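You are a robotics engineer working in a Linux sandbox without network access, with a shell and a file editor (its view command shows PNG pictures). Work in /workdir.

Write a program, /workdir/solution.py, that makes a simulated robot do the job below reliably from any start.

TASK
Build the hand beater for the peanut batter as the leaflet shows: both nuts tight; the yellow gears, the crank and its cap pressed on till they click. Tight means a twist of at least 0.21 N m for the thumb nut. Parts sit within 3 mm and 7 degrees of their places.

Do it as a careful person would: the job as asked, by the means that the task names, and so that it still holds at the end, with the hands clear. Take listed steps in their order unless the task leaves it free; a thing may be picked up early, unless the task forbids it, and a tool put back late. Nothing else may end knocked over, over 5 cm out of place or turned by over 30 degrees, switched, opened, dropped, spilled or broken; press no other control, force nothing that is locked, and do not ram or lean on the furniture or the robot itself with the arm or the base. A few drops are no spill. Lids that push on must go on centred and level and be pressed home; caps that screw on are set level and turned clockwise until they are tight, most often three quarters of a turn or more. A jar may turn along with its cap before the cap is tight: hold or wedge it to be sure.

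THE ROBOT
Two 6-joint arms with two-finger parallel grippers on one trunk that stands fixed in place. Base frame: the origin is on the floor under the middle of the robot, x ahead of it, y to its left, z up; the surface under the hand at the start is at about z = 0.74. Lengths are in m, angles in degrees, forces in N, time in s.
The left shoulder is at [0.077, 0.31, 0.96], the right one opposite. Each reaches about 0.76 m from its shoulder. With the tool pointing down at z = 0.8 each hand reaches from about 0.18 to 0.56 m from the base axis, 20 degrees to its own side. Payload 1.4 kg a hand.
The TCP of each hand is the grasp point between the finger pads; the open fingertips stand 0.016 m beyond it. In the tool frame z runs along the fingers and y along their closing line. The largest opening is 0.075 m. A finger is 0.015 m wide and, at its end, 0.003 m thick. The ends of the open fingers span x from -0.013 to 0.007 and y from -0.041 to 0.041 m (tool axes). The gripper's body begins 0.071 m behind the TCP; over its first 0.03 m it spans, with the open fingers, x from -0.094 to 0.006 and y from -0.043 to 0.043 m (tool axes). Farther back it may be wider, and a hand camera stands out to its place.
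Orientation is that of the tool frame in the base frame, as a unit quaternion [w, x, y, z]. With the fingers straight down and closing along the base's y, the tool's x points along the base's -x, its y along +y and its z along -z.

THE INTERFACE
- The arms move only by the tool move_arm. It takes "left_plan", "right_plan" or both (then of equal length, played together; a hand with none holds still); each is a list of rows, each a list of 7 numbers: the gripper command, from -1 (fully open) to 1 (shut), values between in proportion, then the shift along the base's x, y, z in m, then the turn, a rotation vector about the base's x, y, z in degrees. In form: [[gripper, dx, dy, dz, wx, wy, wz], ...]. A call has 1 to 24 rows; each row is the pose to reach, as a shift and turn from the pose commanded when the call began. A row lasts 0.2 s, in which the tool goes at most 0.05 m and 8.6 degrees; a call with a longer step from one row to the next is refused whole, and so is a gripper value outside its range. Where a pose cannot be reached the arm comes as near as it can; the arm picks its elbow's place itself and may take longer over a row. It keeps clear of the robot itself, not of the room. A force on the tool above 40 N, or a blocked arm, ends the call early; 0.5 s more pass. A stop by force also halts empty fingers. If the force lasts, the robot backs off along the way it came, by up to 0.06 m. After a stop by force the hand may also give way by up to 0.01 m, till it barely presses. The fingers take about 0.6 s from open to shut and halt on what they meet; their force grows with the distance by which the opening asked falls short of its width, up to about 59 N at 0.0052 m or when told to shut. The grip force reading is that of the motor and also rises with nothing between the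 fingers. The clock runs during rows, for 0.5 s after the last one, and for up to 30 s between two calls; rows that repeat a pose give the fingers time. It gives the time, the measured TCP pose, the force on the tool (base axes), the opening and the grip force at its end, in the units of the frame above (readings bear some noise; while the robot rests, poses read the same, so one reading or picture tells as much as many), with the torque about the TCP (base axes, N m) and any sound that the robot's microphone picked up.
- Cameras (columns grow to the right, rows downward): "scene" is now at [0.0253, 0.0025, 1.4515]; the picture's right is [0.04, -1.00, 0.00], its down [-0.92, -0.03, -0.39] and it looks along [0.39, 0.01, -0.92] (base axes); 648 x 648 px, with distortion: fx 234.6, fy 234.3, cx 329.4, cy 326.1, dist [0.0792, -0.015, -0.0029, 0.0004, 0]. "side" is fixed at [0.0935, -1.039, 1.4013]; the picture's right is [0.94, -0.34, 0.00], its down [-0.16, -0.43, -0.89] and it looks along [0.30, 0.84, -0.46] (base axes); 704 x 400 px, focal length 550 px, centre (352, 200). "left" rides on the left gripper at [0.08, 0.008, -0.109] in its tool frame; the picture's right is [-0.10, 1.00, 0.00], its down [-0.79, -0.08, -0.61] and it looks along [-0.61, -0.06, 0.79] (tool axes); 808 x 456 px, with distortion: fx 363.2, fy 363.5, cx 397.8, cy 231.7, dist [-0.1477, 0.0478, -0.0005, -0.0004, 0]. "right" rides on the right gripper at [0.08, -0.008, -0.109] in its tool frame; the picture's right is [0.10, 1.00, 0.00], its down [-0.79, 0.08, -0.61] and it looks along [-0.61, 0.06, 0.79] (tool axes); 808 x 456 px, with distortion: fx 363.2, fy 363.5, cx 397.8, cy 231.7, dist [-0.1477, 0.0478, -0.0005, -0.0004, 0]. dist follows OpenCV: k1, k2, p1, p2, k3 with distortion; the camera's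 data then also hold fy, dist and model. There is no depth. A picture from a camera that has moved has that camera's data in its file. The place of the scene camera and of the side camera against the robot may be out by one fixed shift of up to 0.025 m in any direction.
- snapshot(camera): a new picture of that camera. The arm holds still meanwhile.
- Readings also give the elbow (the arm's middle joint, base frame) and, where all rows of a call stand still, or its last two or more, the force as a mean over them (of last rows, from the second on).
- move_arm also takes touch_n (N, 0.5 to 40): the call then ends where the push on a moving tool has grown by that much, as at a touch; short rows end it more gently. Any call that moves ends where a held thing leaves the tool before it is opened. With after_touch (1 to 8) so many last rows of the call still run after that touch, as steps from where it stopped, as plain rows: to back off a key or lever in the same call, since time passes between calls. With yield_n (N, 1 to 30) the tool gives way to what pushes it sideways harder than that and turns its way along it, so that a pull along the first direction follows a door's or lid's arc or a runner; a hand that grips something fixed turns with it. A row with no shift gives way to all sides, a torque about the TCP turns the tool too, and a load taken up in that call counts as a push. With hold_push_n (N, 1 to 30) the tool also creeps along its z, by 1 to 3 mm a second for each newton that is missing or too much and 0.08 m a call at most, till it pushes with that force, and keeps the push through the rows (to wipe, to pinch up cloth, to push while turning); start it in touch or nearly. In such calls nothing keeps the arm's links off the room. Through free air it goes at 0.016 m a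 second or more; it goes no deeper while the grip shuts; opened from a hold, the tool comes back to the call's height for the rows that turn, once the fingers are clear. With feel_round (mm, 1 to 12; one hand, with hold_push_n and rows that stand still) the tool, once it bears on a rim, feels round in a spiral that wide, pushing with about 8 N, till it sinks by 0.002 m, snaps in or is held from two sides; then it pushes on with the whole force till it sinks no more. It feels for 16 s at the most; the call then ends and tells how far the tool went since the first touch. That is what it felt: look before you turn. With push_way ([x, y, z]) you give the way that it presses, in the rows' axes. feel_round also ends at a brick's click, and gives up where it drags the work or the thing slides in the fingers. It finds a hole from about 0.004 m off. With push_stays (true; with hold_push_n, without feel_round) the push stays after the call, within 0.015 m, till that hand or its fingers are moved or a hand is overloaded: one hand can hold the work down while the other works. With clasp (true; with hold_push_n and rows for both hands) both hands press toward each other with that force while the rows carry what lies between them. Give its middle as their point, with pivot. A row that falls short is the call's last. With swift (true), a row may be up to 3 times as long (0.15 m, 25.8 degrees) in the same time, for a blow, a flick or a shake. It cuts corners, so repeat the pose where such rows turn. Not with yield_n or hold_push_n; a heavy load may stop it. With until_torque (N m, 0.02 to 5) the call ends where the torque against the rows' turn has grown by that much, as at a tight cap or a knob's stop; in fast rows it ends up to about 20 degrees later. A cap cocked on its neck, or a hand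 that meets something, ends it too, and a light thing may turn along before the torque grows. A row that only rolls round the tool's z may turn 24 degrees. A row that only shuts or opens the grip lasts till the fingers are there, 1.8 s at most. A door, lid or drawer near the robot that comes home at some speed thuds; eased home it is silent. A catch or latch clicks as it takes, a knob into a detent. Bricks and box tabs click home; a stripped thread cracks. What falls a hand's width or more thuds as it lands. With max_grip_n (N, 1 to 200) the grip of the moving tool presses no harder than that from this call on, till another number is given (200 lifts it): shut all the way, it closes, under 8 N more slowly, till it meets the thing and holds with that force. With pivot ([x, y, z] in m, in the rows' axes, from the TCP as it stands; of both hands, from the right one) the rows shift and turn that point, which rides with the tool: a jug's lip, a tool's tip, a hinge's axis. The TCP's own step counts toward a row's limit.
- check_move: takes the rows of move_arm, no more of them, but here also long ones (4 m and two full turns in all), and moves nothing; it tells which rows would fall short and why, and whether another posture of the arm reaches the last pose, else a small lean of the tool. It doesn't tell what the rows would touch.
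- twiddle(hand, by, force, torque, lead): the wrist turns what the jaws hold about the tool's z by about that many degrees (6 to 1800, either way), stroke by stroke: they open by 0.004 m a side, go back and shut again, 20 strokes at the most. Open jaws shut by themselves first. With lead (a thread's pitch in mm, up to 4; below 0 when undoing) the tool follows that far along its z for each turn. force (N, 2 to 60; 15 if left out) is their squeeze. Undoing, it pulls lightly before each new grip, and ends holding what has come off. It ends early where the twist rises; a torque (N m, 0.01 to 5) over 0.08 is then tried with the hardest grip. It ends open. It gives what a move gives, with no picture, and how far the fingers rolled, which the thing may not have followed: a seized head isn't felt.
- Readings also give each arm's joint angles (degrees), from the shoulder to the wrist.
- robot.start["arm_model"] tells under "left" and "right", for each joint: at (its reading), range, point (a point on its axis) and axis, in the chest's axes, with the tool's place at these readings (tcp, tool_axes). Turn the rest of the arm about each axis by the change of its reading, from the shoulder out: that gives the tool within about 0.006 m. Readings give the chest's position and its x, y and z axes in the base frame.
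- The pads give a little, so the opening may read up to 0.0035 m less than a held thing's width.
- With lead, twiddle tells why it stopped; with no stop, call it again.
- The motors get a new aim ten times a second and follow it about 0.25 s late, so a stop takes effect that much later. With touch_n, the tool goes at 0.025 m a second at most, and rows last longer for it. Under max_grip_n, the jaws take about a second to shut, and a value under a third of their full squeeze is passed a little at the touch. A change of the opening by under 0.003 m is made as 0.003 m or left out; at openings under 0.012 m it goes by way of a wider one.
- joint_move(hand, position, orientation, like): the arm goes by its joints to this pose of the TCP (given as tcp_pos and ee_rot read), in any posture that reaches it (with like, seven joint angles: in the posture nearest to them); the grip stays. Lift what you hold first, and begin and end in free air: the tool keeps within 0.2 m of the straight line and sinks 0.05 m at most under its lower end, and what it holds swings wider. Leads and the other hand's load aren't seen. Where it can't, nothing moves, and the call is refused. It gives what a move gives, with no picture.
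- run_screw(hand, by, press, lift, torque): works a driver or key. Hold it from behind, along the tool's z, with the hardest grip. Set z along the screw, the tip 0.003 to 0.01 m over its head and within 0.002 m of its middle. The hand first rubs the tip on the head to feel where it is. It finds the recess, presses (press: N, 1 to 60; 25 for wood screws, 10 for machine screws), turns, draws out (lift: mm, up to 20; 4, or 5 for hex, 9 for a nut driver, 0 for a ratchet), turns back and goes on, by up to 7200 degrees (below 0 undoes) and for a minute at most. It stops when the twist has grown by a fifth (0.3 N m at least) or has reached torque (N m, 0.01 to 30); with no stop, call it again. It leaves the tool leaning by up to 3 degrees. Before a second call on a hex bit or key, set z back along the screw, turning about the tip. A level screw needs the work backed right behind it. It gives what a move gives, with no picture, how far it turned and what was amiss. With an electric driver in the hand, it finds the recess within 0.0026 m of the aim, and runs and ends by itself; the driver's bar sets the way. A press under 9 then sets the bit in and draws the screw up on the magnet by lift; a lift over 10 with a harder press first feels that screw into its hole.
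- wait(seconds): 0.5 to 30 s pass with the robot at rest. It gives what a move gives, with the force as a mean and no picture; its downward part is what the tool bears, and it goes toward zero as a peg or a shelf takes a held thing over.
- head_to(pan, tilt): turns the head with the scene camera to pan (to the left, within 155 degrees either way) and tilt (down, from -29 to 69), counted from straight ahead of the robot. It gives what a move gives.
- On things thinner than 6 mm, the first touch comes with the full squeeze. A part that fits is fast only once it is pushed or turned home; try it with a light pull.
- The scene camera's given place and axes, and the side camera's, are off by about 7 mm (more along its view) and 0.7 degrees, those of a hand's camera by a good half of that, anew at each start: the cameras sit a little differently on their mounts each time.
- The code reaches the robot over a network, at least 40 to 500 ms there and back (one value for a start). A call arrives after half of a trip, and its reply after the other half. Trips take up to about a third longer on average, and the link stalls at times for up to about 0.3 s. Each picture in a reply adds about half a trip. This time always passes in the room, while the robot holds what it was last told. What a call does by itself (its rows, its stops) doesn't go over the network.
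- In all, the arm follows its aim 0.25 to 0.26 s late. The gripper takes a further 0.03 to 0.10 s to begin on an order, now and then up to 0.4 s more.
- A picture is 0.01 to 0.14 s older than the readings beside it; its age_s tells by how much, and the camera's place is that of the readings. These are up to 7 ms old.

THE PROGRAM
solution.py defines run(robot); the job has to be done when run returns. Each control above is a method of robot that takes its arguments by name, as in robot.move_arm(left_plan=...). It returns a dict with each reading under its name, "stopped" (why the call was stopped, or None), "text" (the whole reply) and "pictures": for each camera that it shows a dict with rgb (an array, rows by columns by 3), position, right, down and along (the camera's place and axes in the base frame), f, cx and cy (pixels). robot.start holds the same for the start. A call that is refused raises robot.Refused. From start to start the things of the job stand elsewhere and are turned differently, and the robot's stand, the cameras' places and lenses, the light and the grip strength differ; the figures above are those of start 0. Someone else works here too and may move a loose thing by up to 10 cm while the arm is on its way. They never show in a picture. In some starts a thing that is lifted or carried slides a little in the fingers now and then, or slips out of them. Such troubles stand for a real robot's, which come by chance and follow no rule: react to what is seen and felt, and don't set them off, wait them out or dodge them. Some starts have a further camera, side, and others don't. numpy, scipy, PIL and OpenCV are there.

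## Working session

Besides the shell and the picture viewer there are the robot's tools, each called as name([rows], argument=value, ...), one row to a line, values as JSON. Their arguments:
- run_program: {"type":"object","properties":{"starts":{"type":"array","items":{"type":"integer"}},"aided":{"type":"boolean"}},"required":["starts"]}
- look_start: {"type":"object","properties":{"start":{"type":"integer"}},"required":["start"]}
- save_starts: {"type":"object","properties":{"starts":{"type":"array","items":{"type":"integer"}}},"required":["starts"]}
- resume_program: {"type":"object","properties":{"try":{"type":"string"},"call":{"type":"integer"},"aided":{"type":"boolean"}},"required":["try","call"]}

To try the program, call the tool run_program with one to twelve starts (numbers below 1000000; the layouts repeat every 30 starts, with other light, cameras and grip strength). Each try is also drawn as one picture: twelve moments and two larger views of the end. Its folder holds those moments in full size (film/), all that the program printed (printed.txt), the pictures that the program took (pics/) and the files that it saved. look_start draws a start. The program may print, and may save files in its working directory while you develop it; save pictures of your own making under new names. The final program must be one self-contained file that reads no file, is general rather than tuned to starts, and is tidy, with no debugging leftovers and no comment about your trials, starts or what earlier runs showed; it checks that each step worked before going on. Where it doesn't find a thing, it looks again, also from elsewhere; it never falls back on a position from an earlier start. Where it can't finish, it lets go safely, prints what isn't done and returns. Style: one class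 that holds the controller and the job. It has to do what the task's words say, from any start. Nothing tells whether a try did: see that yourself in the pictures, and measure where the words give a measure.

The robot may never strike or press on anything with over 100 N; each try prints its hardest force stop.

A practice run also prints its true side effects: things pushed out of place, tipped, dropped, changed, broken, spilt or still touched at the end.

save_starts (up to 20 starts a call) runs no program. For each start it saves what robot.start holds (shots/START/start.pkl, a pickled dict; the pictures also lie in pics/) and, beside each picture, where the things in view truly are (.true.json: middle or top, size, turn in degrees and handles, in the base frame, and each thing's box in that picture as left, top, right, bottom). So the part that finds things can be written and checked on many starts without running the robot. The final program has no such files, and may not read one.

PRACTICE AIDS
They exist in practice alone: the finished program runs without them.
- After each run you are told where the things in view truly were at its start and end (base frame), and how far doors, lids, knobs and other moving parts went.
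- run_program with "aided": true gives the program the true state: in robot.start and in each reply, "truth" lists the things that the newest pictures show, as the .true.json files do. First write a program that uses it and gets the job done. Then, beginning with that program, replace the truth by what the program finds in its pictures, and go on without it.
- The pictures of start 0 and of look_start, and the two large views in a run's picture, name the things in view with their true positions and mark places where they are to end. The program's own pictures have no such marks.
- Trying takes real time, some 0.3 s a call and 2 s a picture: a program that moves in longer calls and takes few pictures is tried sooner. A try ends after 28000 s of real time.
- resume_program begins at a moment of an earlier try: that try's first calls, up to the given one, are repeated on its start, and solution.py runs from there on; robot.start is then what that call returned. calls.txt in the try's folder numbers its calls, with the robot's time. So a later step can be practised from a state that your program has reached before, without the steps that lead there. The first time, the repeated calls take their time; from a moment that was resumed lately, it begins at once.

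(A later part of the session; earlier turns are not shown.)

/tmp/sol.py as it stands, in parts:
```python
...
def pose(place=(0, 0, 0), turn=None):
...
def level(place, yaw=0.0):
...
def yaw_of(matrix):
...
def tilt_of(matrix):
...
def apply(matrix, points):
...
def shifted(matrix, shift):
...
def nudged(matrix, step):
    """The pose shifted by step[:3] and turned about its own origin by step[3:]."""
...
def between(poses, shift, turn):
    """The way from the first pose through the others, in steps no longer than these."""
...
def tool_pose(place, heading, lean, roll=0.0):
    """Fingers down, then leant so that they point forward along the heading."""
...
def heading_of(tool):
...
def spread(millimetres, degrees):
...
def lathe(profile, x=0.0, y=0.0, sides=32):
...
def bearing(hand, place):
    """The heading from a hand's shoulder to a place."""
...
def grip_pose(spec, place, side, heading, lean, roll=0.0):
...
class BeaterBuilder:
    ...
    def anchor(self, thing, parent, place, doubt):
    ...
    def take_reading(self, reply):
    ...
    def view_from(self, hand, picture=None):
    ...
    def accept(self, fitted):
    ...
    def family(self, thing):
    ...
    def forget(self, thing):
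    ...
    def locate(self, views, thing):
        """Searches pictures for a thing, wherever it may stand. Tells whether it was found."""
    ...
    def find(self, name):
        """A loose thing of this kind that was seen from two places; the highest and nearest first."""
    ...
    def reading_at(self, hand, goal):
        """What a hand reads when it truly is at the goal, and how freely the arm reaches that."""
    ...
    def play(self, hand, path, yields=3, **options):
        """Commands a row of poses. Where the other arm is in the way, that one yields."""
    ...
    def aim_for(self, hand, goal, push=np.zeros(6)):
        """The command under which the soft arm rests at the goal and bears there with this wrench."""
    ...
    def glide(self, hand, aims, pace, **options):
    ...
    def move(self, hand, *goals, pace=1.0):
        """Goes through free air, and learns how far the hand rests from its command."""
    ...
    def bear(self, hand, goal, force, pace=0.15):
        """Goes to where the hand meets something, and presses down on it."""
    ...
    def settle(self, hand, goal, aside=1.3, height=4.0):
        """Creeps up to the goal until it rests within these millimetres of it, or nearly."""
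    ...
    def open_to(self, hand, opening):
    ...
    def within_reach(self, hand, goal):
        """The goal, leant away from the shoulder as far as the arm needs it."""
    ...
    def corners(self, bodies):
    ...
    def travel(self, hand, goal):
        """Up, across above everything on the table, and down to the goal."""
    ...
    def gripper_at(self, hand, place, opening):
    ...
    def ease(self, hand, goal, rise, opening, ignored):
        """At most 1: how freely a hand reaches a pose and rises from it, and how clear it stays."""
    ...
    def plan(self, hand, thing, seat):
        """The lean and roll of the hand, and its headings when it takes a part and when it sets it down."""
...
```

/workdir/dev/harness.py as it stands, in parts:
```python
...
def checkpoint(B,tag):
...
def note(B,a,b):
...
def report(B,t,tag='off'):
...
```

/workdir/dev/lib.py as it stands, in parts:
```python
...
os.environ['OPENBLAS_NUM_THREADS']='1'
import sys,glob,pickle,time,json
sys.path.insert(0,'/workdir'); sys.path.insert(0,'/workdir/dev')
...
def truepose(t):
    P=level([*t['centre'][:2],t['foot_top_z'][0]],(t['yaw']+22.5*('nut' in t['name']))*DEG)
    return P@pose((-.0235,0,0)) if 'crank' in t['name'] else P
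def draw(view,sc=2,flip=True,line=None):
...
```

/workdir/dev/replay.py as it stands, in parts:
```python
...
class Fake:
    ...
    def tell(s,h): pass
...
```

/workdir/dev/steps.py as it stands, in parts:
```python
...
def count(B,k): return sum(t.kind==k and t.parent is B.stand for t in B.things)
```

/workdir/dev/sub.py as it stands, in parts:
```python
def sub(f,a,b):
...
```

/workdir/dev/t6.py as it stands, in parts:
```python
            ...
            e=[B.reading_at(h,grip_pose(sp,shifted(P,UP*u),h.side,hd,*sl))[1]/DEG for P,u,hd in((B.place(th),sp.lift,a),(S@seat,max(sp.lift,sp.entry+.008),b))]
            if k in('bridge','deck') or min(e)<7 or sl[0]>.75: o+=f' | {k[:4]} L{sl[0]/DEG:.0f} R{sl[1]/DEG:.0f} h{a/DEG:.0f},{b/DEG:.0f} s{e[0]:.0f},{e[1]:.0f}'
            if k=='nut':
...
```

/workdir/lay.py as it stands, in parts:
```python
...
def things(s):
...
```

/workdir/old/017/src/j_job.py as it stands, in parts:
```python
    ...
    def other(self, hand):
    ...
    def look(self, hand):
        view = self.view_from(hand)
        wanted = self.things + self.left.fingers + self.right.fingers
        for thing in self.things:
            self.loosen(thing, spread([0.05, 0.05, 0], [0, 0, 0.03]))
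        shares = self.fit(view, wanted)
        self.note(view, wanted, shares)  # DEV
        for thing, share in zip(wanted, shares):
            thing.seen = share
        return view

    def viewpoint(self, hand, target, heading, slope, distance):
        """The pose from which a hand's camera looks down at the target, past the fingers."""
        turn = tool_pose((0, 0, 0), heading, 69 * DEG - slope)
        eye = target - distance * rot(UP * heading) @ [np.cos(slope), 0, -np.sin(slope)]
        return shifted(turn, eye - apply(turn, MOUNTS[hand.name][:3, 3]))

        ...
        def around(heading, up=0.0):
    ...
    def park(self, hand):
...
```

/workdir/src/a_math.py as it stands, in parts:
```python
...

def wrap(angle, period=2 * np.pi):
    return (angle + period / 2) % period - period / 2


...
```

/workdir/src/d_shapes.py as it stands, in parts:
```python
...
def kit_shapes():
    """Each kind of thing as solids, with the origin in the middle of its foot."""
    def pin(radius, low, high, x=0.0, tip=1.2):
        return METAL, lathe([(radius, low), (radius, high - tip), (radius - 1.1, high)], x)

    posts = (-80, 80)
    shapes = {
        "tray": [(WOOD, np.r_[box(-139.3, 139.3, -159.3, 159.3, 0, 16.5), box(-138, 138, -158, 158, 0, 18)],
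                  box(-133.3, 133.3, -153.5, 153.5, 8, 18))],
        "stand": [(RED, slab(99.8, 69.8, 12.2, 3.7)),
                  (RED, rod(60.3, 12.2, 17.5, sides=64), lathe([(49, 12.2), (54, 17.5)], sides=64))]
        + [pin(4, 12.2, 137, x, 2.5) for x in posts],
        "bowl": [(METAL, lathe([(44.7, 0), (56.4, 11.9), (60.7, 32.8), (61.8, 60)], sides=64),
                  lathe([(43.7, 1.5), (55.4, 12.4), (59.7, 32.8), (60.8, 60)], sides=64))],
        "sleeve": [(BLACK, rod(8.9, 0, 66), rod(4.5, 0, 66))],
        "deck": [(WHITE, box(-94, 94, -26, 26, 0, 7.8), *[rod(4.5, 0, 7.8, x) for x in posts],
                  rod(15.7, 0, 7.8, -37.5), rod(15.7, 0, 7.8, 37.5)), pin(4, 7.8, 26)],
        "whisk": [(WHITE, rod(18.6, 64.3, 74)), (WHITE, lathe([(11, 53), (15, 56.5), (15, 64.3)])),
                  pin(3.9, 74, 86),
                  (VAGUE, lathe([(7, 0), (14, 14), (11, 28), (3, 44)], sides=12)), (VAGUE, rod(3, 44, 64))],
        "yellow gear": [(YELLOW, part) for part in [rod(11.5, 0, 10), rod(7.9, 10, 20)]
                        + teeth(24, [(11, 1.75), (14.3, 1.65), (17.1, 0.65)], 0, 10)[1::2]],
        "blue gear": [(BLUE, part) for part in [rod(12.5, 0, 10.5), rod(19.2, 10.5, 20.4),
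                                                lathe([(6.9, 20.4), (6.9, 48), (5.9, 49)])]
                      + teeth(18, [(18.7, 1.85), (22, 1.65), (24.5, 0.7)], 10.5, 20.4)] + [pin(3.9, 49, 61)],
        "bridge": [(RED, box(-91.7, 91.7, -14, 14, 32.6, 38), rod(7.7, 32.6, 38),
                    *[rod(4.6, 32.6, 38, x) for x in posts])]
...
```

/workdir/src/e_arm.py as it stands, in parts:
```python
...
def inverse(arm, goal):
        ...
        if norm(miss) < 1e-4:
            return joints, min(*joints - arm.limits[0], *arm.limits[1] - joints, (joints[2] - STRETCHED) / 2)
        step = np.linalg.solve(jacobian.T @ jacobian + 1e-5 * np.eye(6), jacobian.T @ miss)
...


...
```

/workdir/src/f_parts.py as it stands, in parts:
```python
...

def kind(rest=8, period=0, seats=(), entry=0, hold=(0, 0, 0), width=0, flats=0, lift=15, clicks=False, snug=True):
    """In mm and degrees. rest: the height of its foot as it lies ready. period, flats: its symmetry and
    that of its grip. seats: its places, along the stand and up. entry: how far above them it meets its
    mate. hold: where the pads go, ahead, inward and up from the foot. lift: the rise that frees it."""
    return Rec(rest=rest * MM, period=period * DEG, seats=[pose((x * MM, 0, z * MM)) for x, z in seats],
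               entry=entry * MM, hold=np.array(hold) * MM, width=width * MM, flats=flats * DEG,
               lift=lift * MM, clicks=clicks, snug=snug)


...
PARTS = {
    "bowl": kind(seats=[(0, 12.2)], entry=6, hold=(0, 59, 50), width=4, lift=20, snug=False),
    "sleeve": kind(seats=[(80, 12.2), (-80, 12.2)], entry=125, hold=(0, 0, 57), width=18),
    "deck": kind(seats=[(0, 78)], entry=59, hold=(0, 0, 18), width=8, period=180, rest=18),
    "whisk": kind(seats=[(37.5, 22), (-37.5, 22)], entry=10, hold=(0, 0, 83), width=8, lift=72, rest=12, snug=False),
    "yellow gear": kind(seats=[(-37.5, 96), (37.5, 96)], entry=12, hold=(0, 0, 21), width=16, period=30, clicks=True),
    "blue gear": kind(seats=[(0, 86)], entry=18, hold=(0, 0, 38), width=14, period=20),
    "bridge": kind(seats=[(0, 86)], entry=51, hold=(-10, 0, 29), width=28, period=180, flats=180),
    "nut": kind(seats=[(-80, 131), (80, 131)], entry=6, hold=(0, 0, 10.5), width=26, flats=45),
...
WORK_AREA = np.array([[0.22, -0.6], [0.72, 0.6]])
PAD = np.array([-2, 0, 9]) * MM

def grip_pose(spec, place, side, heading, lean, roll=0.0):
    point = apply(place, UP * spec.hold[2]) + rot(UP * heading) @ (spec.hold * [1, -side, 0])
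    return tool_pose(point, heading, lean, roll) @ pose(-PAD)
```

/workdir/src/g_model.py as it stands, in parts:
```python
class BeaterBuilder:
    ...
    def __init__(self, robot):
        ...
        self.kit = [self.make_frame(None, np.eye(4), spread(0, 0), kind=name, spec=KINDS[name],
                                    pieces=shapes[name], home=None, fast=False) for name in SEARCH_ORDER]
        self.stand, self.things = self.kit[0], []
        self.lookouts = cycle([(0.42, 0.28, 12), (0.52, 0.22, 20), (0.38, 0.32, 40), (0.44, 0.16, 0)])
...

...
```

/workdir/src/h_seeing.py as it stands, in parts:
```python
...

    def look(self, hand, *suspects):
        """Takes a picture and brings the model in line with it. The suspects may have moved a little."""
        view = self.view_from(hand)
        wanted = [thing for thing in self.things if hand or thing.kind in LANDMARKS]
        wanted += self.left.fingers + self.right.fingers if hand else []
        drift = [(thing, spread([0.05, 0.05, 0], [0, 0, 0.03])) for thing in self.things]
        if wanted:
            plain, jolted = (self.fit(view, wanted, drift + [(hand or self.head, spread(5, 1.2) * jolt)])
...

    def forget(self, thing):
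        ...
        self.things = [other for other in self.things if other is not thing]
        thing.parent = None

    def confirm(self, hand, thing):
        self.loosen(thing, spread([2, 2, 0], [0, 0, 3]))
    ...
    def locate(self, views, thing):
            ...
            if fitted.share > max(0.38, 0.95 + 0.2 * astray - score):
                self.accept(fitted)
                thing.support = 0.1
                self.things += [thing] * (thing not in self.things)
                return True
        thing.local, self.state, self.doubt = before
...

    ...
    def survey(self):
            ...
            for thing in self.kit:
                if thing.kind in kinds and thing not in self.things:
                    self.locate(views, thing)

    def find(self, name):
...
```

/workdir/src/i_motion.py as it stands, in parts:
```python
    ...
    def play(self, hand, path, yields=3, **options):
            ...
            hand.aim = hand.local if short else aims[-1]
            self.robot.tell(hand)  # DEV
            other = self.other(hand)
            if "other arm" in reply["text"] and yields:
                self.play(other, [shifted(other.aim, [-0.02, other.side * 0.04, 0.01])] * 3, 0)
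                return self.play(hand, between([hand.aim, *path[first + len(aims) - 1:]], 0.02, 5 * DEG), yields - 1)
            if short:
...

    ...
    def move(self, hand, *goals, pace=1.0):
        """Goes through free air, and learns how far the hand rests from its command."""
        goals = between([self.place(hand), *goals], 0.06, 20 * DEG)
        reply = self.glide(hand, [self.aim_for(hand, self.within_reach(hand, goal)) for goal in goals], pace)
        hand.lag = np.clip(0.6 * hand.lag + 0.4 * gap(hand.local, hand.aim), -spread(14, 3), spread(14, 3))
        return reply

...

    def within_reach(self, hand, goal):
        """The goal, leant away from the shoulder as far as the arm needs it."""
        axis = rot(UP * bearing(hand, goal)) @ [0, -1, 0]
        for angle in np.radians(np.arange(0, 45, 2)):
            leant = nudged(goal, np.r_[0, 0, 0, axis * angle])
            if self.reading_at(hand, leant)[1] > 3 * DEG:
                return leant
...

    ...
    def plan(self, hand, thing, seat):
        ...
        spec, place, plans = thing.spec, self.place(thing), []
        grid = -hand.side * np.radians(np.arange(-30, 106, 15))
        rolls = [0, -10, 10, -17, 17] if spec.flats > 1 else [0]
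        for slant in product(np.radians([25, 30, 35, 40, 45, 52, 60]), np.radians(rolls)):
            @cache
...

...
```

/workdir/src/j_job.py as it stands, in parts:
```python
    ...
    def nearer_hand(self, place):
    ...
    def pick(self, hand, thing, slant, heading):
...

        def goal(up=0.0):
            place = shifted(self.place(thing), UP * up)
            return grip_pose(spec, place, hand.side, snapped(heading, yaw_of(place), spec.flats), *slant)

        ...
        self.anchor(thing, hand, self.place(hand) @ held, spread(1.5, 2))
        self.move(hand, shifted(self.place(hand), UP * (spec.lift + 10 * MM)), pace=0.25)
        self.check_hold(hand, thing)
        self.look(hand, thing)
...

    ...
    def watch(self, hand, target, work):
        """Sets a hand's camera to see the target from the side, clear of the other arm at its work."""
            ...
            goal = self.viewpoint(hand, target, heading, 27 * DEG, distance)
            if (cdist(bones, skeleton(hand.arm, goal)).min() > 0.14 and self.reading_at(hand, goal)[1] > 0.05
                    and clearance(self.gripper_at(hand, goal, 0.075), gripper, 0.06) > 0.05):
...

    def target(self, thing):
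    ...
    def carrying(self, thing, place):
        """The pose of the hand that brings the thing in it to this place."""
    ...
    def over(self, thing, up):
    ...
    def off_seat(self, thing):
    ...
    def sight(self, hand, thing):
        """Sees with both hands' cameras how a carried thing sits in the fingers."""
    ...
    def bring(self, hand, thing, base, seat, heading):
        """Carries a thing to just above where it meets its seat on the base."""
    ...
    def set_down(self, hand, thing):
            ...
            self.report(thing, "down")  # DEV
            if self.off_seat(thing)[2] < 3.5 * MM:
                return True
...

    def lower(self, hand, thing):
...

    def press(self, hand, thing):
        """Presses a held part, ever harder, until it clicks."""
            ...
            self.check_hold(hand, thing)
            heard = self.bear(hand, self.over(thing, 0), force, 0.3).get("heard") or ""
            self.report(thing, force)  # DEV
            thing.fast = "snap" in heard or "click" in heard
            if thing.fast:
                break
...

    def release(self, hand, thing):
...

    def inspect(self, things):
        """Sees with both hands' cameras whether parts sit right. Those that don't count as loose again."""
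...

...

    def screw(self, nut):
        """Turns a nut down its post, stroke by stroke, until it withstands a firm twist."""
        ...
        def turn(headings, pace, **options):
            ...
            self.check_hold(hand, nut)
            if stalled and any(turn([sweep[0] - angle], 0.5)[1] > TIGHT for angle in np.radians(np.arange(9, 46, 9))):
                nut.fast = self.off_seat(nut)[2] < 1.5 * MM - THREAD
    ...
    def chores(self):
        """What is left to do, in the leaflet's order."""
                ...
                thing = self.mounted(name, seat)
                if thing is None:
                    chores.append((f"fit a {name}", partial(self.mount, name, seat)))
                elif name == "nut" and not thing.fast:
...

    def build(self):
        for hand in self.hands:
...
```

```bash
cd /workdir/dev; cat sub.py; python - <<'EOF'
from sub import sub
sub('a_math','''def wrap(angle''','''def upright(matrix):
    return level(matrix[:3, 3], yaw_of(matrix))


def wrap(angle''')
sub('d_shapes','''with the origin in the middle of its foot."""''','''with the origin in the middle of the face that it rests on."""''')
sub('d_shapes','''        "whisk": [(WHITE, rod(18.6, 64.3, 74)), (WHITE, lathe([(11, 53), (15, 56.5), (15, 64.3)])),
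                  pin(3.9, 74, 86),
                  (VAGUE, lathe([(7, 0), (14, 14), (11, 28), (3, 44)], sides=12)), (VAGUE, rod(3, 44, 64))],''',
'''        "whisk": [(WHITE, rod(18.6, 0.3, 10)), (WHITE, lathe([(11, -11), (15, -7.5), (15, 0.3)])), pin(3.9, 10, 22),
                  (VAGUE, lathe([(7, -64), (14, -50), (11, -36), (3, -20)], sides=12)), (VAGUE, rod(3, -20, 0))],''')
sub('f_parts','''seats=[(37.5, 22), (-37.5, 22)], entry=10, hold=(0, 0, 83), width=8, lift=72, rest=12''','''seats=[(37.5, 86), (-37.5, 86)], entry=10, hold=(0, 0, 19), width=8, lift=72, rest=76''')
sub('f_parts','hold=(-10, 0, 29)','hold=(-10, 0, 32)')
sub('f_parts','''    point = apply(place, UP * spec.hold[2]) + rot(UP * heading) @ (spec.hold * [1, -side, 0])
    return tool_pose(point, heading, lean, roll) @ pose(-PAD)''','''    """The pose of the hand that holds a part at this place. It tips along with the part."""
    point = place[:3, 3] + rot(UP * heading) @ (spec.hold * [1, -side, 1])
    return place @ inv(upright(place)) @ tool_pose(point, heading, lean, roll) @ pose(-PAD)''')
sub('f_parts','''PAD = np''','''HEADINGS = np.radians(np.arange(-30, 106, 15))
LEANS = np.radians([25, 30, 35, 40, 45, 52, 60])
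PAD = np''')
sub('e_arm','(joints[2] - STRETCHED) / 2','(joints[2] - STRETCHED) / 3')
# motion
sub('i_motion','''            self.robot.tell(hand)  # DEV
''','''            self.robot.tell(hand)  # DEV
            if any(word in (reply.get("heard") or "") for word in ("snap", "click")):
                for thing in self.family(hand)[1:]:
                    thing.fast = thing.spec.clicks
''')
sub('i_motion','''        goals = between([self.place(hand), *goals], 0.06, 20 * DEG)
        reply = self.glide(hand, [self.aim_for(hand, self.within_reach(hand, goal)) for goal in goals], pace)
''','''        goals = [self.within_reach(hand, goal, (6 if pace == 1 else 2) * DEG)
                 for goal in between([self.place(hand), *goals], 0.06, 20 * DEG)]
        reply = self.glide(hand, [self.aim_for(hand, goal) for goal in goals], pace)
''')
sub('i_motion','''    def within_reach(self, hand, goal):
        """The goal, leant away from the shoulder as far as the arm needs it."""
        axis = rot(UP * bearing(hand, goal)) @ [0, -1, 0]
        for angle in np.radians(np.arange(0, 45, 2)):
            leant = nudged(goal, np.r_[0, 0, 0, axis * angle])
            if self.reading_at(hand, leant)[1] > 3 * DEG:''','''    def within_reach(self, hand, goal, spare):
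        """The goal, leant away from the shoulder as far as the arm needs it."""
        axis = rot(UP * bearing(hand, goal)) @ [0, -1, 0]
        for least, angle in product((spare, spare / 3), np.radians(np.arange(0, 45, 2))):
            leant = nudged(goal, np.r_[0, 0, 0, axis * angle])
            if self.reading_at(hand, leant)[1] > least:''')
sub('i_motion','''        grid = -hand.side * np.radians(np.arange(-30, 106, 15))
        rolls = [0, -10, 10, -17, 17] if spec.flats > 1 else [0]
        for slant in product(np.radians([25, 30, 35, 40, 45, 52, 60]), np.radians(rolls)):''','''        grid, rolls = -hand.side * HEADINGS, [0, -10, 10, -17, 17] if spec.flats > 1 else [0]
        for slant in product(LEANS, np.radians(rolls)):''')
# seeing
sub('h_seeing','''        view = self.view_from(hand)
        wanted = [thing for thing in self.things if hand or thing.kind in LANDMARKS]
        wanted += self.left.fingers + self.right.fingers if hand else []
        drift = [(thing, spread([0.05, 0.05, 0], [0, 0, 0.03])) for thing in self.things]
        if wanted:
            plain, jolted = (self.fit(view, wanted, drift + [(hand or self.head, spread(5, 1.2) * jolt)])
                             for jolt in (0, 1))
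            self.accept(jolted if jolted.share > plain.share + 0.03 else plain)
            self.note(plain, jolted)  # DEV
''','''        wanted = [thing for thing in self.things if hand or thing.kind in LANDMARKS]
        wanted += self.left.fingers + self.right.fingers if hand else []
        view = self.steady_view(hand, wanted) if wanted else self.view_from(hand)
''')
sub('h_seeing','''    def look(self, hand, *suspects):''','''    def steady_view(self, hand, wanted):
        """A picture, with the model fitted to it. Where it fits badly, the arm is given time to come to rest."""
        drift = [(thing, spread([0.05, 0.05, 0], [0, 0, 0.03])) for thing in self.things]
        for pause in (0, 1, 2):
            if pause:
                self.take_reading(self.robot.wait(seconds=pause))
            view = self.view_from(hand)
            plain, jolted = (self.fit(view, wanted, drift + [(hand or self.head, spread(5, 1.2) * jolt)])
                             for jolt in (0, 1))
            if not (self.things and max(plain.share, jolted.share) < 0.36):
                break
        self.accept(jolted if jolted.share > plain.share + 0.03 else plain)
        self.note(plain, jolted)  # DEV
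        return view

    def look(self, hand, *suspects):''')
sub('h_seeing','''        thing.parent = None

''','''        thing.parent = thing.home = None

''')
sub('h_seeing','''    def viewpoint(self''','''    def relocate(self, views, thing, least):
        """Searches for a part near its seat, tipped or shifted to any side. Tells whether it was found."""
        before, outcomes = (thing.local, self.state, self.doubt), []
        steps = [np.r_[way * shift * MM + UP * 5 * MM, np.cross(UP, way) * tip * DEG]
                 for way in around(np.eye(3)[0], 8) for shift, tip in ((0, 26), (13, 0), (30, 0))]
        for step in [np.zeros(6)] + steps:
            self.state, self.doubt = before[1].copy(), before[2].copy()
            self.anchor(thing, thing.parent, nudged(self.target(thing), step), spread([7, 7, 2.5], 7))
            shares = []
            for view in views * 2:
                self.accept(self.fit(view, [thing], widest=14.0))
                shares.append(thing.seen)
            shares = [share for share in shares[len(views):] if share >= 0]
            outcomes.append((np.mean(shares or 0), (thing.local, self.state, self.doubt)))
            print("   near", thing.kind, (step / spread(1, 1)).round(), np.round(shares, 2), (self.off_seat(thing) / spread(1, 1)).round()) if outcomes[-1][0] > 0.3 else 0  # DEV
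        share, (thing.local, self.state, self.doubt) = max([(least, before)] + outcomes, key=lambda pair: pair[0])
        return share > least

    def viewpoint(self''')
sub('h_seeing','''                self.accept(fitted)
                thing.support = 0.1
                self.things += [thing] * (thing not in self.things)
                return True''','''                self.accept(fitted)
                return True''')
sub('h_seeing','''                if thing.kind in kinds and thing not in self.things:
                    self.locate(views, thing)
''','''                if thing.kind not in kinds or thing in self.things:
                    continue
                if self.locate(views, thing) or thing.base and self.relocate(views, thing, 0.42):
                    thing.support = 0.1
                    self.things.append(thing)
''')
sub('g_model','home=None, fast=False) for name in SEARCH_ORDER]','home=None, base=None, fast=False) for name in SEARCH_ORDER]')
# job
sub('j_job','place = shifted(self.place(thing), UP * up)\n','place = self.place(thing) @ pose(UP * up)\n')
sub('j_job','''        self.move(hand, shifted(self.place(hand), UP * (spec.lift + 10 * MM)), pace=0.25)
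''','''        places = [shifted(upright(self.place(thing)), UP * up) for up in (7 * MM, spec.lift + 10 * MM)]
        self.move(hand, *[self.carrying(thing, place) for place in places], pace=0.25)
''')
sub('j_job','self.reading_at(hand, goal)[1] > 0.05','self.reading_at(hand, goal)[1] > 0.11')
sub('j_job','if self.off_seat(thing)[2] < 3.5 * MM:','if self.off_seat(thing)[2] < np.clip(thing.spec.entry / 3.5, 3.5 * MM, 6.5 * MM):')
sub('j_job','''    def press(self''','''    def centre(self, hand, thing):
        """Holds a loosely fitting part just above its seat, in the middle of its play."""
        for _ in range(4):
            self.settle(hand, self.over(thing, MM), 0.6, 1.3)
            self.sight(hand, thing)
            if norm(self.off_seat(thing)[:2]) < 0.8 * MM and self.off_seat(thing)[2] < 3 * MM:
                return

    def press(self''')
sub('j_job','''            heard = self.bear(hand, self.over(thing, 0), force, 0.3).get("heard") or ""
            self.report(thing, force)  # DEV
            thing.fast = "snap" in heard or "click" in heard
''','''            self.bear(hand, self.over(thing, 0), force, 0.3)
            self.report(thing, force)  # DEV
''')
s=open('/workdir/src/j_job.py').read()
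a=s.index('    def inspect('); b=s.index('    def screw(')
s=s[:a]+'''    def inspect(self, thing):
        """Sees with both hands' cameras whether a part sits right, and whether others have jumped from
        their seats. What is out of place counts as loose again."""
        parts = [thing] + [part for part in self.family(self.stand) if part is not thing and self.lies_free(part)]
        views, shares = [], []
        for hand in self.hands:
            views.append(self.look(hand, *parts))
            shares.append([part.seen for part in parts])
        for part, share in zip(parts, np.fmax(*shares)):
            lost = share < 0.3 and not self.relocate(views, part, share + 0.1)
            self.report(part, f"free {share:.2f}") if part is thing or share < 0.4 else 0  # DEV
            off = self.off_seat(part)
            if lost and part is thing and share < 0.25:
                self.forget(part)
            elif (norm(off[:2]) > part.spec.play + MM * (part is not thing) or abs(off[2]) > 3 * MM
                  or norm(off[3:5]) > 6 * DEG):
                self.anchor(part, None, self.place(part), spread(1, 2))
        astray = [part.kind for part in parts if part.parent is None]
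        if astray:
            raise RuntimeError("out of place: " + ", ".join(astray))

    def mount(self, name, seat):
        thing = self.find(name)
        spec, hand = thing.spec, self.nearer_hand(self.place(thing) if thing.home is None else thing.home)
        slant, taking, setting = self.plan(hand, thing, self.place(self.stand) @ seat)
        if norm(gap(self.place(thing), self.place(self.stand))[:2]) < 0.12:
            self.park(self.other(hand))
        self.pick(hand, thing, slant, taking)
        place = shifted(self.place(self.stand) @ seat, UP * spec.entry)
        self.watch(self.other(hand), place[:3, 3], grip_pose(spec, place, hand.side, setting, *slant))
        self.bring(hand, thing, self.stand, seat, setting)
        self.lower(hand, thing)
        if spec.clicks and not thing.fast:
            self.press(hand, thing)
        if not spec.snug:
            self.centre(hand, thing)
        self.release(hand, thing)
        self.inspect(thing)

    def mounted(self, name, seat=np.eye(4)):
        """The part of this kind that sits at this place along the stand, if any."""
        return next((thing for thing in self.family(self.stand)
                     if thing.kind == name and abs(thing.seat[0, 3] - seat[0, 3]) < MM), None)

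    def lies_free(self, part):
        """Whether a mounted part can still jump out of its seat."""
        if part.kind == "whisk":
            return not self.mounted("yellow gear", part.seat)
        return part.kind == "bowl" or part.kind == "yellow gear" and not self.mounted("bridge")

    def shove(self):
        """Pushes the bowl, where the deck already covers it, back to the middle with shut fingers."""
        bowl = self.find("bowl")
        place, seat = self.place(bowl), self.target(bowl)
        way = gap(place, seat)[:3] * [1, 1, 0] / norm(gap(place, seat)[:2])
        rim, _, height = bowl.pieces[0].corners.max(0)

        def beside(hand, heading, lean, place, room):
            goal = tool_pose(place[:3, 3] + way * 0.08 + UP * (height - 4 * MM), heading, lean) @ pose(-PAD)
            tips = np.vstack([apply(inv(place) @ there, pieces[0].spots)
                              for pieces, there in self.gripper_at(hand, goal, 0)[1:]])
            return shifted(goal, way * (rim + room - norm(tips[tips[:, 2] < height, :2], axis=1).min()))

        def rating(choice):
            hand, heading, lean = choice
            ends = beside(*choice, upright(place), 10 * MM), beside(*choice, seat, 0)
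            return sum(self.ease(hand, end, 0, 0, bowl) - (heading - bearing(hand, end)) ** 2 / 9 for end in ends)

        choice = max([(hand, -hand.side * heading, lean)
                      for hand, heading, lean in product(self.hands, HEADINGS, LEANS)], key=rating)
        print("   shove", choice[0].name, np.degrees(choice[1:]), rating(choice), way)  # DEV
        if rating(choice) < 0.5:
            raise RuntimeError("there is no room to push the bowl")
        hand, begin, end = choice[0], beside(*choice, upright(place), 10 * MM), beside(*choice, seat, 0)
        self.watch(self.other(hand), seat[:3, 3] + UP * height, end)
        self.open_to(hand, 0)
        self.travel(hand, shifted(begin, UP * 30 * MM))
        self.look(self.other(hand), bowl)
        self.look(hand, bowl)
        self.move(hand, begin, shifted(end, way * 2 * MM), pace=0.15)
        self.look(hand)
        self.settle(hand, end, 1)
        self.move(hand, shifted(end, way * 10 * MM), shifted(end, way * 10 * MM + UP * 40 * MM), pace=0.3)
        self.anchor(bowl, self.stand, seat, spread([6, 6, 2], 3))
        self.inspect(bowl)

'''+s[b:]
open('/workdir/src/j_job.py','w').write(s)
sub('j_job','''            if stalled and any(turn([sweep[0] - angle], 0.5)[1] > TIGHT for angle in np.radians(np.arange(9, 46, 9))):''','''            tries = np.radians([4, 6, 8, 11, 15, 20, 27, 35, 45])
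            if stalled and any(turn([sweep[0] - angle], 0.5)[1] > 1.2 * TIGHT for angle in tries):''')
sub('j_job','''                if thing is None:
                    chores.append((f"fit a {name}", partial(self.mount, name, seat)))''','''                if thing is None and name == "bowl" and self.mounted("deck"):
                    chores.append(("centre the bowl", self.shove))
                elif thing is None:
                    chores.append((f"fit a {name}", partial(self.mount, name, seat)))''')
s=open('/workdir/src/j_job.py').read()
a=s.index('    def build(')
s=s[:a]+'''    def attempt(self, *steps):
        """Takes steps until one fails. Tells whether all worked."""
        try:
            for step in steps:
                step()
            self.checkpoint(str(len(self.chores())))  # DEV
        except (RuntimeError, ValueError, LookupError, self.robot.Refused) as trouble:
            print("Setback:", trouble)
            print(traceback.format_exc()[-600:]) if type(trouble) not in (RuntimeError, LookupError) else 0  # DEV
            self.patience -= 6 if isinstance(trouble, LookupError) else 1
            return False
        return True

    def build(self):
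        for hand in self.hands:
            self.accept(self.fit(self.view_from(hand, self.robot.start["pictures"].get(hand.name)), hand.fingers))
        self.work()  # DEV

    def work(self):  # DEV
        while self.chores() and self.patience > 0:
            self.attempt(self.free_hands, self.chores()[0][1])
        for _ in range(3):
            if self.attempt(self.free_hands):
                break
        for hand in self.hands:
            self.attempt(partial(self.park, hand))
        left = [words for words, _ in self.chores()]
        print("Not done: " + ", ".join(left) if left else "The beater is built.")
'''
s=s.replace("        self.work()  # DEV\n\n    def work","        self.work()  # DEV\n    def work")
open('/workdir/src/j_job.py','w').write(s)
sub('g_model','self.stand, self.things = self.kit[0], []','self.stand, self.things, self.patience = self.kit[0], [], 18')
EOF
sed -i 's/^import sys,glob,pickle,time,json/import sys,glob,pickle,time,json,traceback/' lib.py
python - <<'EOF'
s=open('lib.py').read()
s=s.replace("    return P@pose((-.0235,0,0)) if 'crank' in t['name'] else P","    return P@pose((-.0235*('crank' in t['name']),0,.064*(t['name']=='beater whisk')))")
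open('lib.py','w').write(s)
s=open('t6.py').read()
s=s.replace("min(e)<7 or sl[0]>.75","min(e)<5 or sl[0]>.8").replace("k in('bridge','deck') or ","")
open('t6.py','w').write(s)
EOF
(python t6.py 0 1 2 3 4 5 6 7 8 9 10 11 12 13 14 > /tmp/a.txt &  python t6.py 15 16 17 18 19 20 21 22 23 24 25 26 27 28 29 > /tmp/b.txt; wait); cat /tmp/a.txt /tmp/b.txt
```

```text
def sub(f,a,b):
    s=open(f).read(); assert s.count(a)==1,(f,a,s.count(a)); open(f,'w').write(s.replace(a,b))
0 0.506 0.018 -82 n7 n7
1 0.474 0.078 -85 n7 n7
2 0.488 0.082 -95 n7 n7
3 0.459 0.072 -91 n7 n7
4 0.463 0.064 -81 n7 n7
5 0.498 0.076 -94 n7 n7
6 0.460 0.094 -84 n7 n7
7 0.486 0.039 -91 n7 n7
8 0.467 0.077 -83 n7 n7
9 0.504 0.038 -81 n7 n7
10 0.451 0.059 -90 n7 n7
11 0.488 0.058 -90 n7 n7
12 0.491 0.046 -94 n7 n7
13 0.478 0.004 -86 n7 n7
14 0.463 0.058 -90 n7 n7
15 0.495 0.060 -88 n7 n7
16 0.482 0.011 -90 n7 n7
17 0.507 0.073 -75 n7 n5
18 0.499 0.077 -101 n7 n7
19 0.473 0.087 -83 n7 n7
20 0.481 0.066 -92 n7 n7
21 0.501 0.050 -88 n7 n7
22 0.497 0.053 -87 n7 n7
23 0.498 0.076 -108 n7 n7
24 0.493 0.060 -100 n7 n7
25 0.497 0.075 -98 n7 n7
26 0.506 0.073 -69 n7 n5
27 0.495 0.057 -96 n7 n7
28 0.495 0.061 -88 n7 n7
29 0.494 0.028 -97 n7 n7Traceback (most recent call last):
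  File "<stdin>", line 2, in <module>
  File "/workdir/dev/sub.py", line 2, in sub
    s=open(f).read(); assert s.count(a)==1,(f,a,s.count(a)); open(f,'w').write(s.replace(a,b))
      ~~~~^^^
FileNotFoundError: [Errno 2] No such file or directory: 'a_math'
```

```bash
cd /workdir/dev; cat > sub.py <<'EOF'
def path(f): return f if '.' in f else f'/workdir/src/{f}.py'
def sub(f,a,b):
    s=open(path(f)).read()
    if s.count(a)!=1: print('MISS',f,s.count(a),a[:70]); return
    open(path(f),'w').write(s.replace(a,b))
EOF
cat > /tmp/e1.py <<'EOF'
from sub import sub
sub('a_math','''def wrap(angle''','''def upright(matrix):
    return level(matrix[:3, 3], yaw_of(matrix))


def wrap(angle''')
sub('d_shapes','''with the origin in the middle of its foot."""''','''with the origin in the middle of the face that it rests on."""''')
sub('d_shapes','''        "whisk": [(WHITE, rod(18.6, 64.3, 74)), (WHITE, lathe([(11, 53), (15, 56.5), (15, 64.3)])),
                  pin(3.9, 74, 86),
                  (VAGUE, lathe([(7, 0), (14, 14), (11, 28), (3, 44)], sides=12)), (VAGUE, rod(3, 44, 64))],''',
'''        "whisk": [(WHITE, rod(18.6, 0.3, 10)), (WHITE, lathe([(11, -11), (15, -7.5), (15, 0.3)])), pin(3.9, 10, 22),
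                  (VAGUE, lathe([(7, -64), (14, -50), (11, -36), (3, -20)], sides=12)), (VAGUE, rod(3, -20, 0))],''')
sub('f_parts','''seats=[(37.5, 22), (-37.5, 22)], entry=10, hold=(0, 0, 83), width=8, lift=72, rest=12''','''seats=[(37.5, 86), (-37.5, 86)], entry=10, hold=(0, 0, 19), width=8, lift=72, rest=76''')
sub('f_parts','hold=(-10, 0, 29)','hold=(-10, 0, 32)')
sub('f_parts','''width=0, flats=0, lift=15, clicks=False, snug=True):''','''width=0, flats=0, lift=15, play=5,
         clicks=False, snug=True):''')
sub('f_parts','''lift: the rise that frees it."""''','''lift: the rise that frees it.
    play: how far aside it may be seen and still count as seated."""''')
sub('f_parts','lift=lift * MM,','lift=lift * MM, play=play * MM,')
sub('f_parts','width=4, lift=20,','width=4, lift=20, play=1.7,')
sub('f_parts','''    point = apply(place, UP * spec.hold[2]) + rot(UP * heading) @ (spec.hold * [1, -side, 0])
    return tool_pose(point, heading, lean, roll) @ pose(-PAD)''','''    """The pose of the hand that holds a part at this place. It tips along with the part."""
    point = place[:3, 3] + rot(UP * heading) @ (spec.hold * [1, -side, 1])
    return place @ inv(upright(place)) @ tool_pose(point, heading, lean, roll) @ pose(-PAD)''')
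sub('f_parts','''PAD = np''','''HEADINGS = np.radians(np.arange(-30, 106, 15))
LEANS = np.radians([25, 30, 35, 40, 45, 52, 60])
PAD = np''')
sub('e_arm','(joints[2] - STRETCHED) / 2','(joints[2] - STRETCHED) / 3')
# motion
sub('i_motion','''            self.robot.tell(hand)  # DEV
''','''            self.robot.tell(hand)  # DEV
            if any(word in (reply.get("heard") or "") for word in ("snap", "click")):
                for thing in self.family(hand)[1:]:
                    thing.fast = thing.spec.clicks
''')
sub('i_motion','''        goals = between([self.place(hand), *goals], 0.06, 20 * DEG)
        reply = self.glide(hand, [self.aim_for(hand, self.within_reach(hand, goal)) for goal in goals], pace)
''','''        goals = [self.within_reach(hand, goal, (6 if pace == 1 else 2) * DEG)
                 for goal in between([self.place(hand), *goals], 0.06, 20 * DEG)]
        reply = self.glide(hand, [self.aim_for(hand, goal) for goal in goals], pace)
''')
sub('i_motion','''    def within_reach(self, hand, goal):
        """The goal, leant away from the shoulder as far as the arm needs it."""
        axis = rot(UP * bearing(hand, goal)) @ [0, -1, 0]
        for angle in np.radians(np.arange(0, 45, 2)):
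            leant = nudged(goal, np.r_[0, 0, 0, axis * angle])
            if self.reading_at(hand, leant)[1] > 3 * DEG:''','''    def within_reach(self, hand, goal, spare):
        """The goal, leant away from the shoulder as far as the arm needs it."""
        axis = rot(UP * bearing(hand, goal)) @ [0, -1, 0]
        for least, angle in product((spare, spare / 3), np.radians(np.arange(0, 45, 2))):
            leant = nudged(goal, np.r_[0, 0, 0, axis * angle])
            if self.reading_at(hand, leant)[1] > least:''')
sub('i_motion','''        grid = -hand.side * np.radians(np.arange(-30, 106, 15))
        rolls = [0, -10, 10, -17, 17] if spec.flats > 1 else [0]
        for slant in product(np.radians([25, 30, 35, 40, 45, 52, 60]), np.radians(rolls)):''','''        grid, rolls = -hand.side * HEADINGS, [0, -10, 10, -17, 17] if spec.flats > 1 else [0]
        for slant in product(LEANS, np.radians(rolls)):''')
# seeing
sub('h_seeing','''        view = self.view_from(hand)
        wanted = [thing for thing in self.things if hand or thing.kind in LANDMARKS]
        wanted += self.left.fingers + self.right.fingers if hand else []
        drift = [(thing, spread([0.05, 0.05, 0], [0, 0, 0.03])) for thing in self.things]
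        if wanted:
            plain, jolted = (self.fit(view, wanted, drift + [(hand or self.head, spread(5, 1.2) * jolt)])
                             for jolt in (0, 1))
            self.accept(jolted if jolted.share > plain.share + 0.03 else plain)
            self.note(plain, jolted)  # DEV
''','''        wanted = [thing for thing in self.things if hand or thing.kind in LANDMARKS]
        wanted += self.left.fingers + self.right.fingers if hand else []
        view = self.steady_view(hand, wanted) if wanted else self.view_from(hand)
''')
sub('h_seeing','''    def look(self, hand, *suspects):''','''    def steady_view(self, hand, wanted):
        """A picture, with the model fitted to it. Where it fits badly, the arm is given time to come to rest."""
        drift = [(thing, spread([0.05, 0.05, 0], [0, 0, 0.03])) for thing in self.things]
        for pause in (0, 1, 2):
            if pause:
                self.take_reading(self.robot.wait(seconds=pause))
            view = self.view_from(hand)
            plain, jolted = (self.fit(view, wanted, drift + [(hand or self.head, spread(5, 1.2) * jolt)])
                             for jolt in (0, 1))
            if not (self.things and max(plain.share, jolted.share) < 0.36):
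                break
        self.accept(jolted if jolted.share > plain.share + 0.03 else plain)
        self.note(plain, jolted)  # DEV
        return view

    def look(self, hand, *suspects):''')
sub('h_seeing','''        thing.parent = None

''','''        thing.parent = thing.home = None

''')
sub('h_seeing','''    def viewpoint(self''','''    def relocate(self, views, thing, least):
        """Searches for a part near its seat, tipped or shifted to any side. Tells whether it was found."""
        before, outcomes = (thing.local, self.state, self.doubt), []
        steps = [np.r_[way * shift * MM + UP * 5 * MM, np.cross(UP, way) * tip * DEG]
                 for way in around(np.eye(3)[0], 8) for shift, tip in ((0, 26), (13, 0), (30, 0))]
        for step in [np.zeros(6)] + steps:
            self.state, self.doubt = before[1].copy(), before[2].copy()
            self.anchor(thing, thing.parent, nudged(self.target(thing), step), spread([7, 7, 2.5], 7))
            shares = []
            for view in views * 2:
                self.accept(self.fit(view, [thing], widest=14.0))
                shares.append(thing.seen)
            shares = [share for share in shares[len(views):] if share >= 0]
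            outcomes.append((np.mean(shares or 0), (thing.local, self.state, self.doubt)))
            print("   near", thing.kind, (step / spread(1, 1)).round(), np.round(shares, 2), (self.off_seat(thing) / spread(1, 1)).round()) if outcomes[-1][0] > 0.3 else 0  # DEV
        share, (thing.local, self.state, self.doubt) = max([(least, before)] + outcomes, key=lambda pair: pair[0])
        return share > least

    def viewpoint(self''')
sub('h_seeing','''                self.accept(fitted)
                thing.support = 0.1
                self.things += [thing] * (thing not in self.things)
                return True''','''                self.accept(fitted)
                return True''')
sub('h_seeing','''                if thing.kind in kinds and thing not in self.things:
                    self.locate(views, thing)
''','''                if thing.kind not in kinds or thing in self.things:
                    continue
                if self.locate(views, thing) or thing.base and self.relocate(views, thing, 0.42):
                    thing.support = 0.1
                    self.things.append(thing)
''')
sub('g_model','home=None, fast=False) for name in SEARCH_ORDER]','home=None, base=None, fast=False) for name in SEARCH_ORDER]')
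sub('g_model','self.stand, self.things = self.kit[0], []','self.stand, self.things, self.patience = self.kit[0], [], 18')
EOF
PYTHONPATH=. python /tmp/e1.py
```

```text
(no output)
```

```bash
cd /workdir/dev; cat > /tmp/e2.py <<'EOF'
from sub import sub
sub('j_job','place = shifted(self.place(thing), UP * up)\n','place = self.place(thing) @ pose(UP * up)\n')
sub('j_job','''        self.move(hand, shifted(self.place(hand), UP * (spec.lift + 10 * MM)), pace=0.25)
''','''        places = [shifted(upright(self.place(thing)), UP * up) for up in (7 * MM, spec.lift + 10 * MM)]
        self.move(hand, *[self.carrying(thing, place) for place in places], pace=0.25)
''')
sub('j_job','self.reading_at(hand, goal)[1] > 0.05','self.reading_at(hand, goal)[1] > 0.11')
sub('j_job','if self.off_seat(thing)[2] < 3.5 * MM:','if self.off_seat(thing)[2] < np.clip(thing.spec.entry / 3.5, 3.5 * MM, 6.5 * MM):')
sub('j_job','''    def press(self''','''    def centre(self, hand, thing):
        """Holds a loosely fitting part just above its seat, in the middle of its play."""
        for _ in range(4):
            self.settle(hand, self.over(thing, MM), 0.6, 1.3)
            self.sight(hand, thing)
            if norm(self.off_seat(thing)[:2]) < 0.8 * MM and self.off_seat(thing)[2] < 3 * MM:
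                return

    def press(self''')
sub('j_job','''            heard = self.bear(hand, self.over(thing, 0), force, 0.3).get("heard") or ""
            self.report(thing, force)  # DEV
            thing.fast = "snap" in heard or "click" in heard
''','''            self.bear(hand, self.over(thing, 0), force, 0.3)
            self.report(thing, force)  # DEV
''')
s=open('/workdir/src/j_job.py').read()
a=s.index('    def inspect('); b=s.index('    def screw(')
s=s[:a]+'''    def inspect(self, thing):
        """Sees with both hands' cameras whether a part sits right, and whether others have jumped from
        their seats. What is out of place counts as loose again."""
        parts = [thing] + [part for part in self.family(self.stand) if part is not thing and self.lies_free(part)]
        views, shares = [], []
        for hand in self.hands:
            views.append(self.look(hand, *parts))
            shares.append([part.seen for part in parts])
        for part, share in zip(parts, np.fmax(*shares)):
            lost = share < 0.3 and not self.relocate(views, part, max(share + 0.1, 0.3))
            self.report(part, f"free {share:.2f}") if part is thing or share < 0.4 else 0  # DEV
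            off = self.off_seat(part)
            if lost and part is thing and share < 0.25:
                self.forget(part)
            elif (norm(off[:2]) > part.spec.play + MM * (part is not thing) or abs(off[2]) > 3 * MM
                  or norm(off[3:5]) > 6 * DEG):
                self.anchor(part, None, self.place(part), spread(1, 2))
        astray = [part.kind for part in parts if part.parent is None]
        if astray:
            raise RuntimeError("out of place: " + ", ".join(astray))

    def mount(self, name, seat):
        thing = self.find(name)
        spec, hand = thing.spec, self.nearer_hand(self.place(thing) if thing.home is None else thing.home)
        slant, taking, setting = self.plan(hand, thing, self.place(self.stand) @ seat)
        if norm(gap(self.place(thing), self.place(self.stand))[:2]) < 0.12:
            self.park(self.other(hand))
        self.pick(hand, thing, slant, taking)
        place = shifted(self.place(self.stand) @ seat, UP * spec.entry)
        self.watch(self.other(hand), place[:3, 3], grip_pose(spec, place, hand.side, setting, *slant))
        self.bring(hand, thing, self.stand, seat, setting)
        self.lower(hand, thing)
        if spec.clicks and not thing.fast:
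            self.press(hand, thing)
        if not spec.snug:
            self.centre(hand, thing)
        self.release(hand, thing)
        self.inspect(thing)

    def mounted(self, name, seat=np.eye(4)):
        """The part of this kind that sits at this place along the stand, if any."""
        return next((thing for thing in self.family(self.stand)
                     if thing.kind == name and abs(thing.seat[0, 3] - seat[0, 3]) < MM), None)

    def lies_free(self, part):
        """Whether a mounted part can still jump out of its seat."""
        if part.kind == "whisk":
            return not self.mounted("yellow gear", part.seat)
        return part.kind == "bowl" or part.kind == "yellow gear" and not self.mounted("bridge")

    def shove(self):
        """Pushes the bowl, where the deck already covers it, back to the middle with shut fingers."""
        bowl = self.find("bowl")
        place, seat = upright(self.place(bowl)), self.target(bowl)
        way = gap(place, seat)[:3] * [1, 1, 0] / norm(gap(place, seat)[:2])
        rim, _, height = bowl.pieces[0].corners.max(0)

        def beside(hand, heading, lean, place, room):
            goal = tool_pose(place[:3, 3] + way * 0.08 + UP * (height - 4 * MM), heading, lean) @ pose(-PAD)
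            tips = np.vstack([apply(inv(place) @ there, pieces[0].spots)
                              for pieces, there in self.gripper_at(hand, goal, 0)[1:]])
            return shifted(goal, way * (rim + room - norm(tips[tips[:, 2] < height, :2], axis=1).min()))

        def stroke(hand, heading, lean):
            ends = beside(hand, heading, lean, place, 10 * MM), beside(hand, heading, lean, seat, 0)
            rating = sum(self.ease(hand, end, 0, 0, bowl) - (heading - bearing(hand, end)) ** 2 / 9 for end in ends)
            return rating - lean / 2, hand, *ends

        rating, hand, begin, end = max((stroke(hand, -hand.side * heading, lean) for hand, heading, lean
                                        in product(self.hands, HEADINGS, LEANS)), key=lambda entry: entry[0])
        print("   shove", hand.name, heading_of(end) / DEG, 180 - tilt_of(end) / DEG, rating, way)  # DEV
        if rating < 0:
            raise RuntimeError("there is no room to push the bowl")
        self.watch(self.other(hand), seat[:3, 3] + UP * height, end)
        self.open_to(hand, 0)
        self.travel(hand, shifted(begin, UP * 30 * MM))
        self.look(self.other(hand), bowl)
        self.look(hand, bowl)
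        self.move(hand, begin, shifted(end, way * 2 * MM), pace=0.15)
        self.look(hand)
        self.settle(hand, end, 1)
        self.move(hand, shifted(end, way * 10 * MM), shifted(end, way * 10 * MM + UP * 40 * MM), pace=0.3)
        self.anchor(bowl, self.stand, seat, spread([6, 6, 2], 3))
        self.inspect(bowl)

'''+s[b:]
a=s.index('    def build(')
s=s[:a]+'''    def attempt(self, *steps):
        """Takes steps until one fails. Tells whether all worked."""
        try:
            for step in steps:
                step()
            self.checkpoint(str(len(self.chores()))) if len(steps) > 1 else 0  # DEV
        except (RuntimeError, ValueError, LookupError, self.robot.Refused) as trouble:
            print("Setback:", trouble)
            print(traceback.format_exc()[-600:]) if type(trouble) not in (RuntimeError, LookupError) else 0  # DEV
            self.checkpoint("setback")  # DEV
            self.patience -= 6 if isinstance(trouble, LookupError) else 1
            return False
        return True

    def build(self):
        for hand in self.hands:
            self.accept(self.fit(self.view_from(hand, self.robot.start["pictures"].get(hand.name)), hand.fingers))
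        self.work()  # DEV
    def work(self):  # DEV
        while self.chores() and self.patience > 0:
            self.attempt(self.free_hands, self.chores()[0][1])
        for _ in range(3):
            if self.attempt(self.free_hands):
                break
        for hand in self.hands:
            self.attempt(partial(self.park, hand))
        left = [words for words, _ in self.chores()]
        print("Not done: " + ", ".join(left) if left else "The beater is built.")
'''
open('/workdir/src/j_job.py','w').write(s)
sub('j_job','''            if stalled and any(turn([sweep[0] - angle], 0.5)[1] > TIGHT for angle in np.radians(np.arange(9, 46, 9))):''','''            tries = np.radians([4, 6, 8, 11, 15, 20, 27, 35, 45])
            if stalled and any(turn([sweep[0] - angle], 0.5)[1] > 1.2 * TIGHT for angle in tries):''')
sub('j_job','''                if thing is None:
                    chores.append((f"fit a {name}", partial(self.mount, name, seat)))''','''                if thing is None and name == "bowl" and self.mounted("deck"):
                    chores.append(("centre the bowl", self.shove))
                elif thing is None:
                    chores.append((f"fit a {name}", partial(self.mount, name, seat)))''')
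EOF
PYTHONPATH=. python /tmp/e2.py
(python t6.py 0 1 2 3 4 5 6 7 8 9 10 11 12 13 14 > /tmp/a.txt &  python t6.py 15 16 17 18 19 20 21 22 23 24 25 26 27 28 29 > /tmp/b.txt; wait); cat /tmp/a.txt /tmp/b.txt | grep -v "[0-9] n7 n7$"
```

```text
5 0.498 0.076 -94 n7 n5
9 0.504 0.038 -81 n7 n5
17 0.507 0.073 -75 n7 n5
19 0.473 0.087 -83 n7 n5
26 0.506 0.073 -69 n7 n3
```

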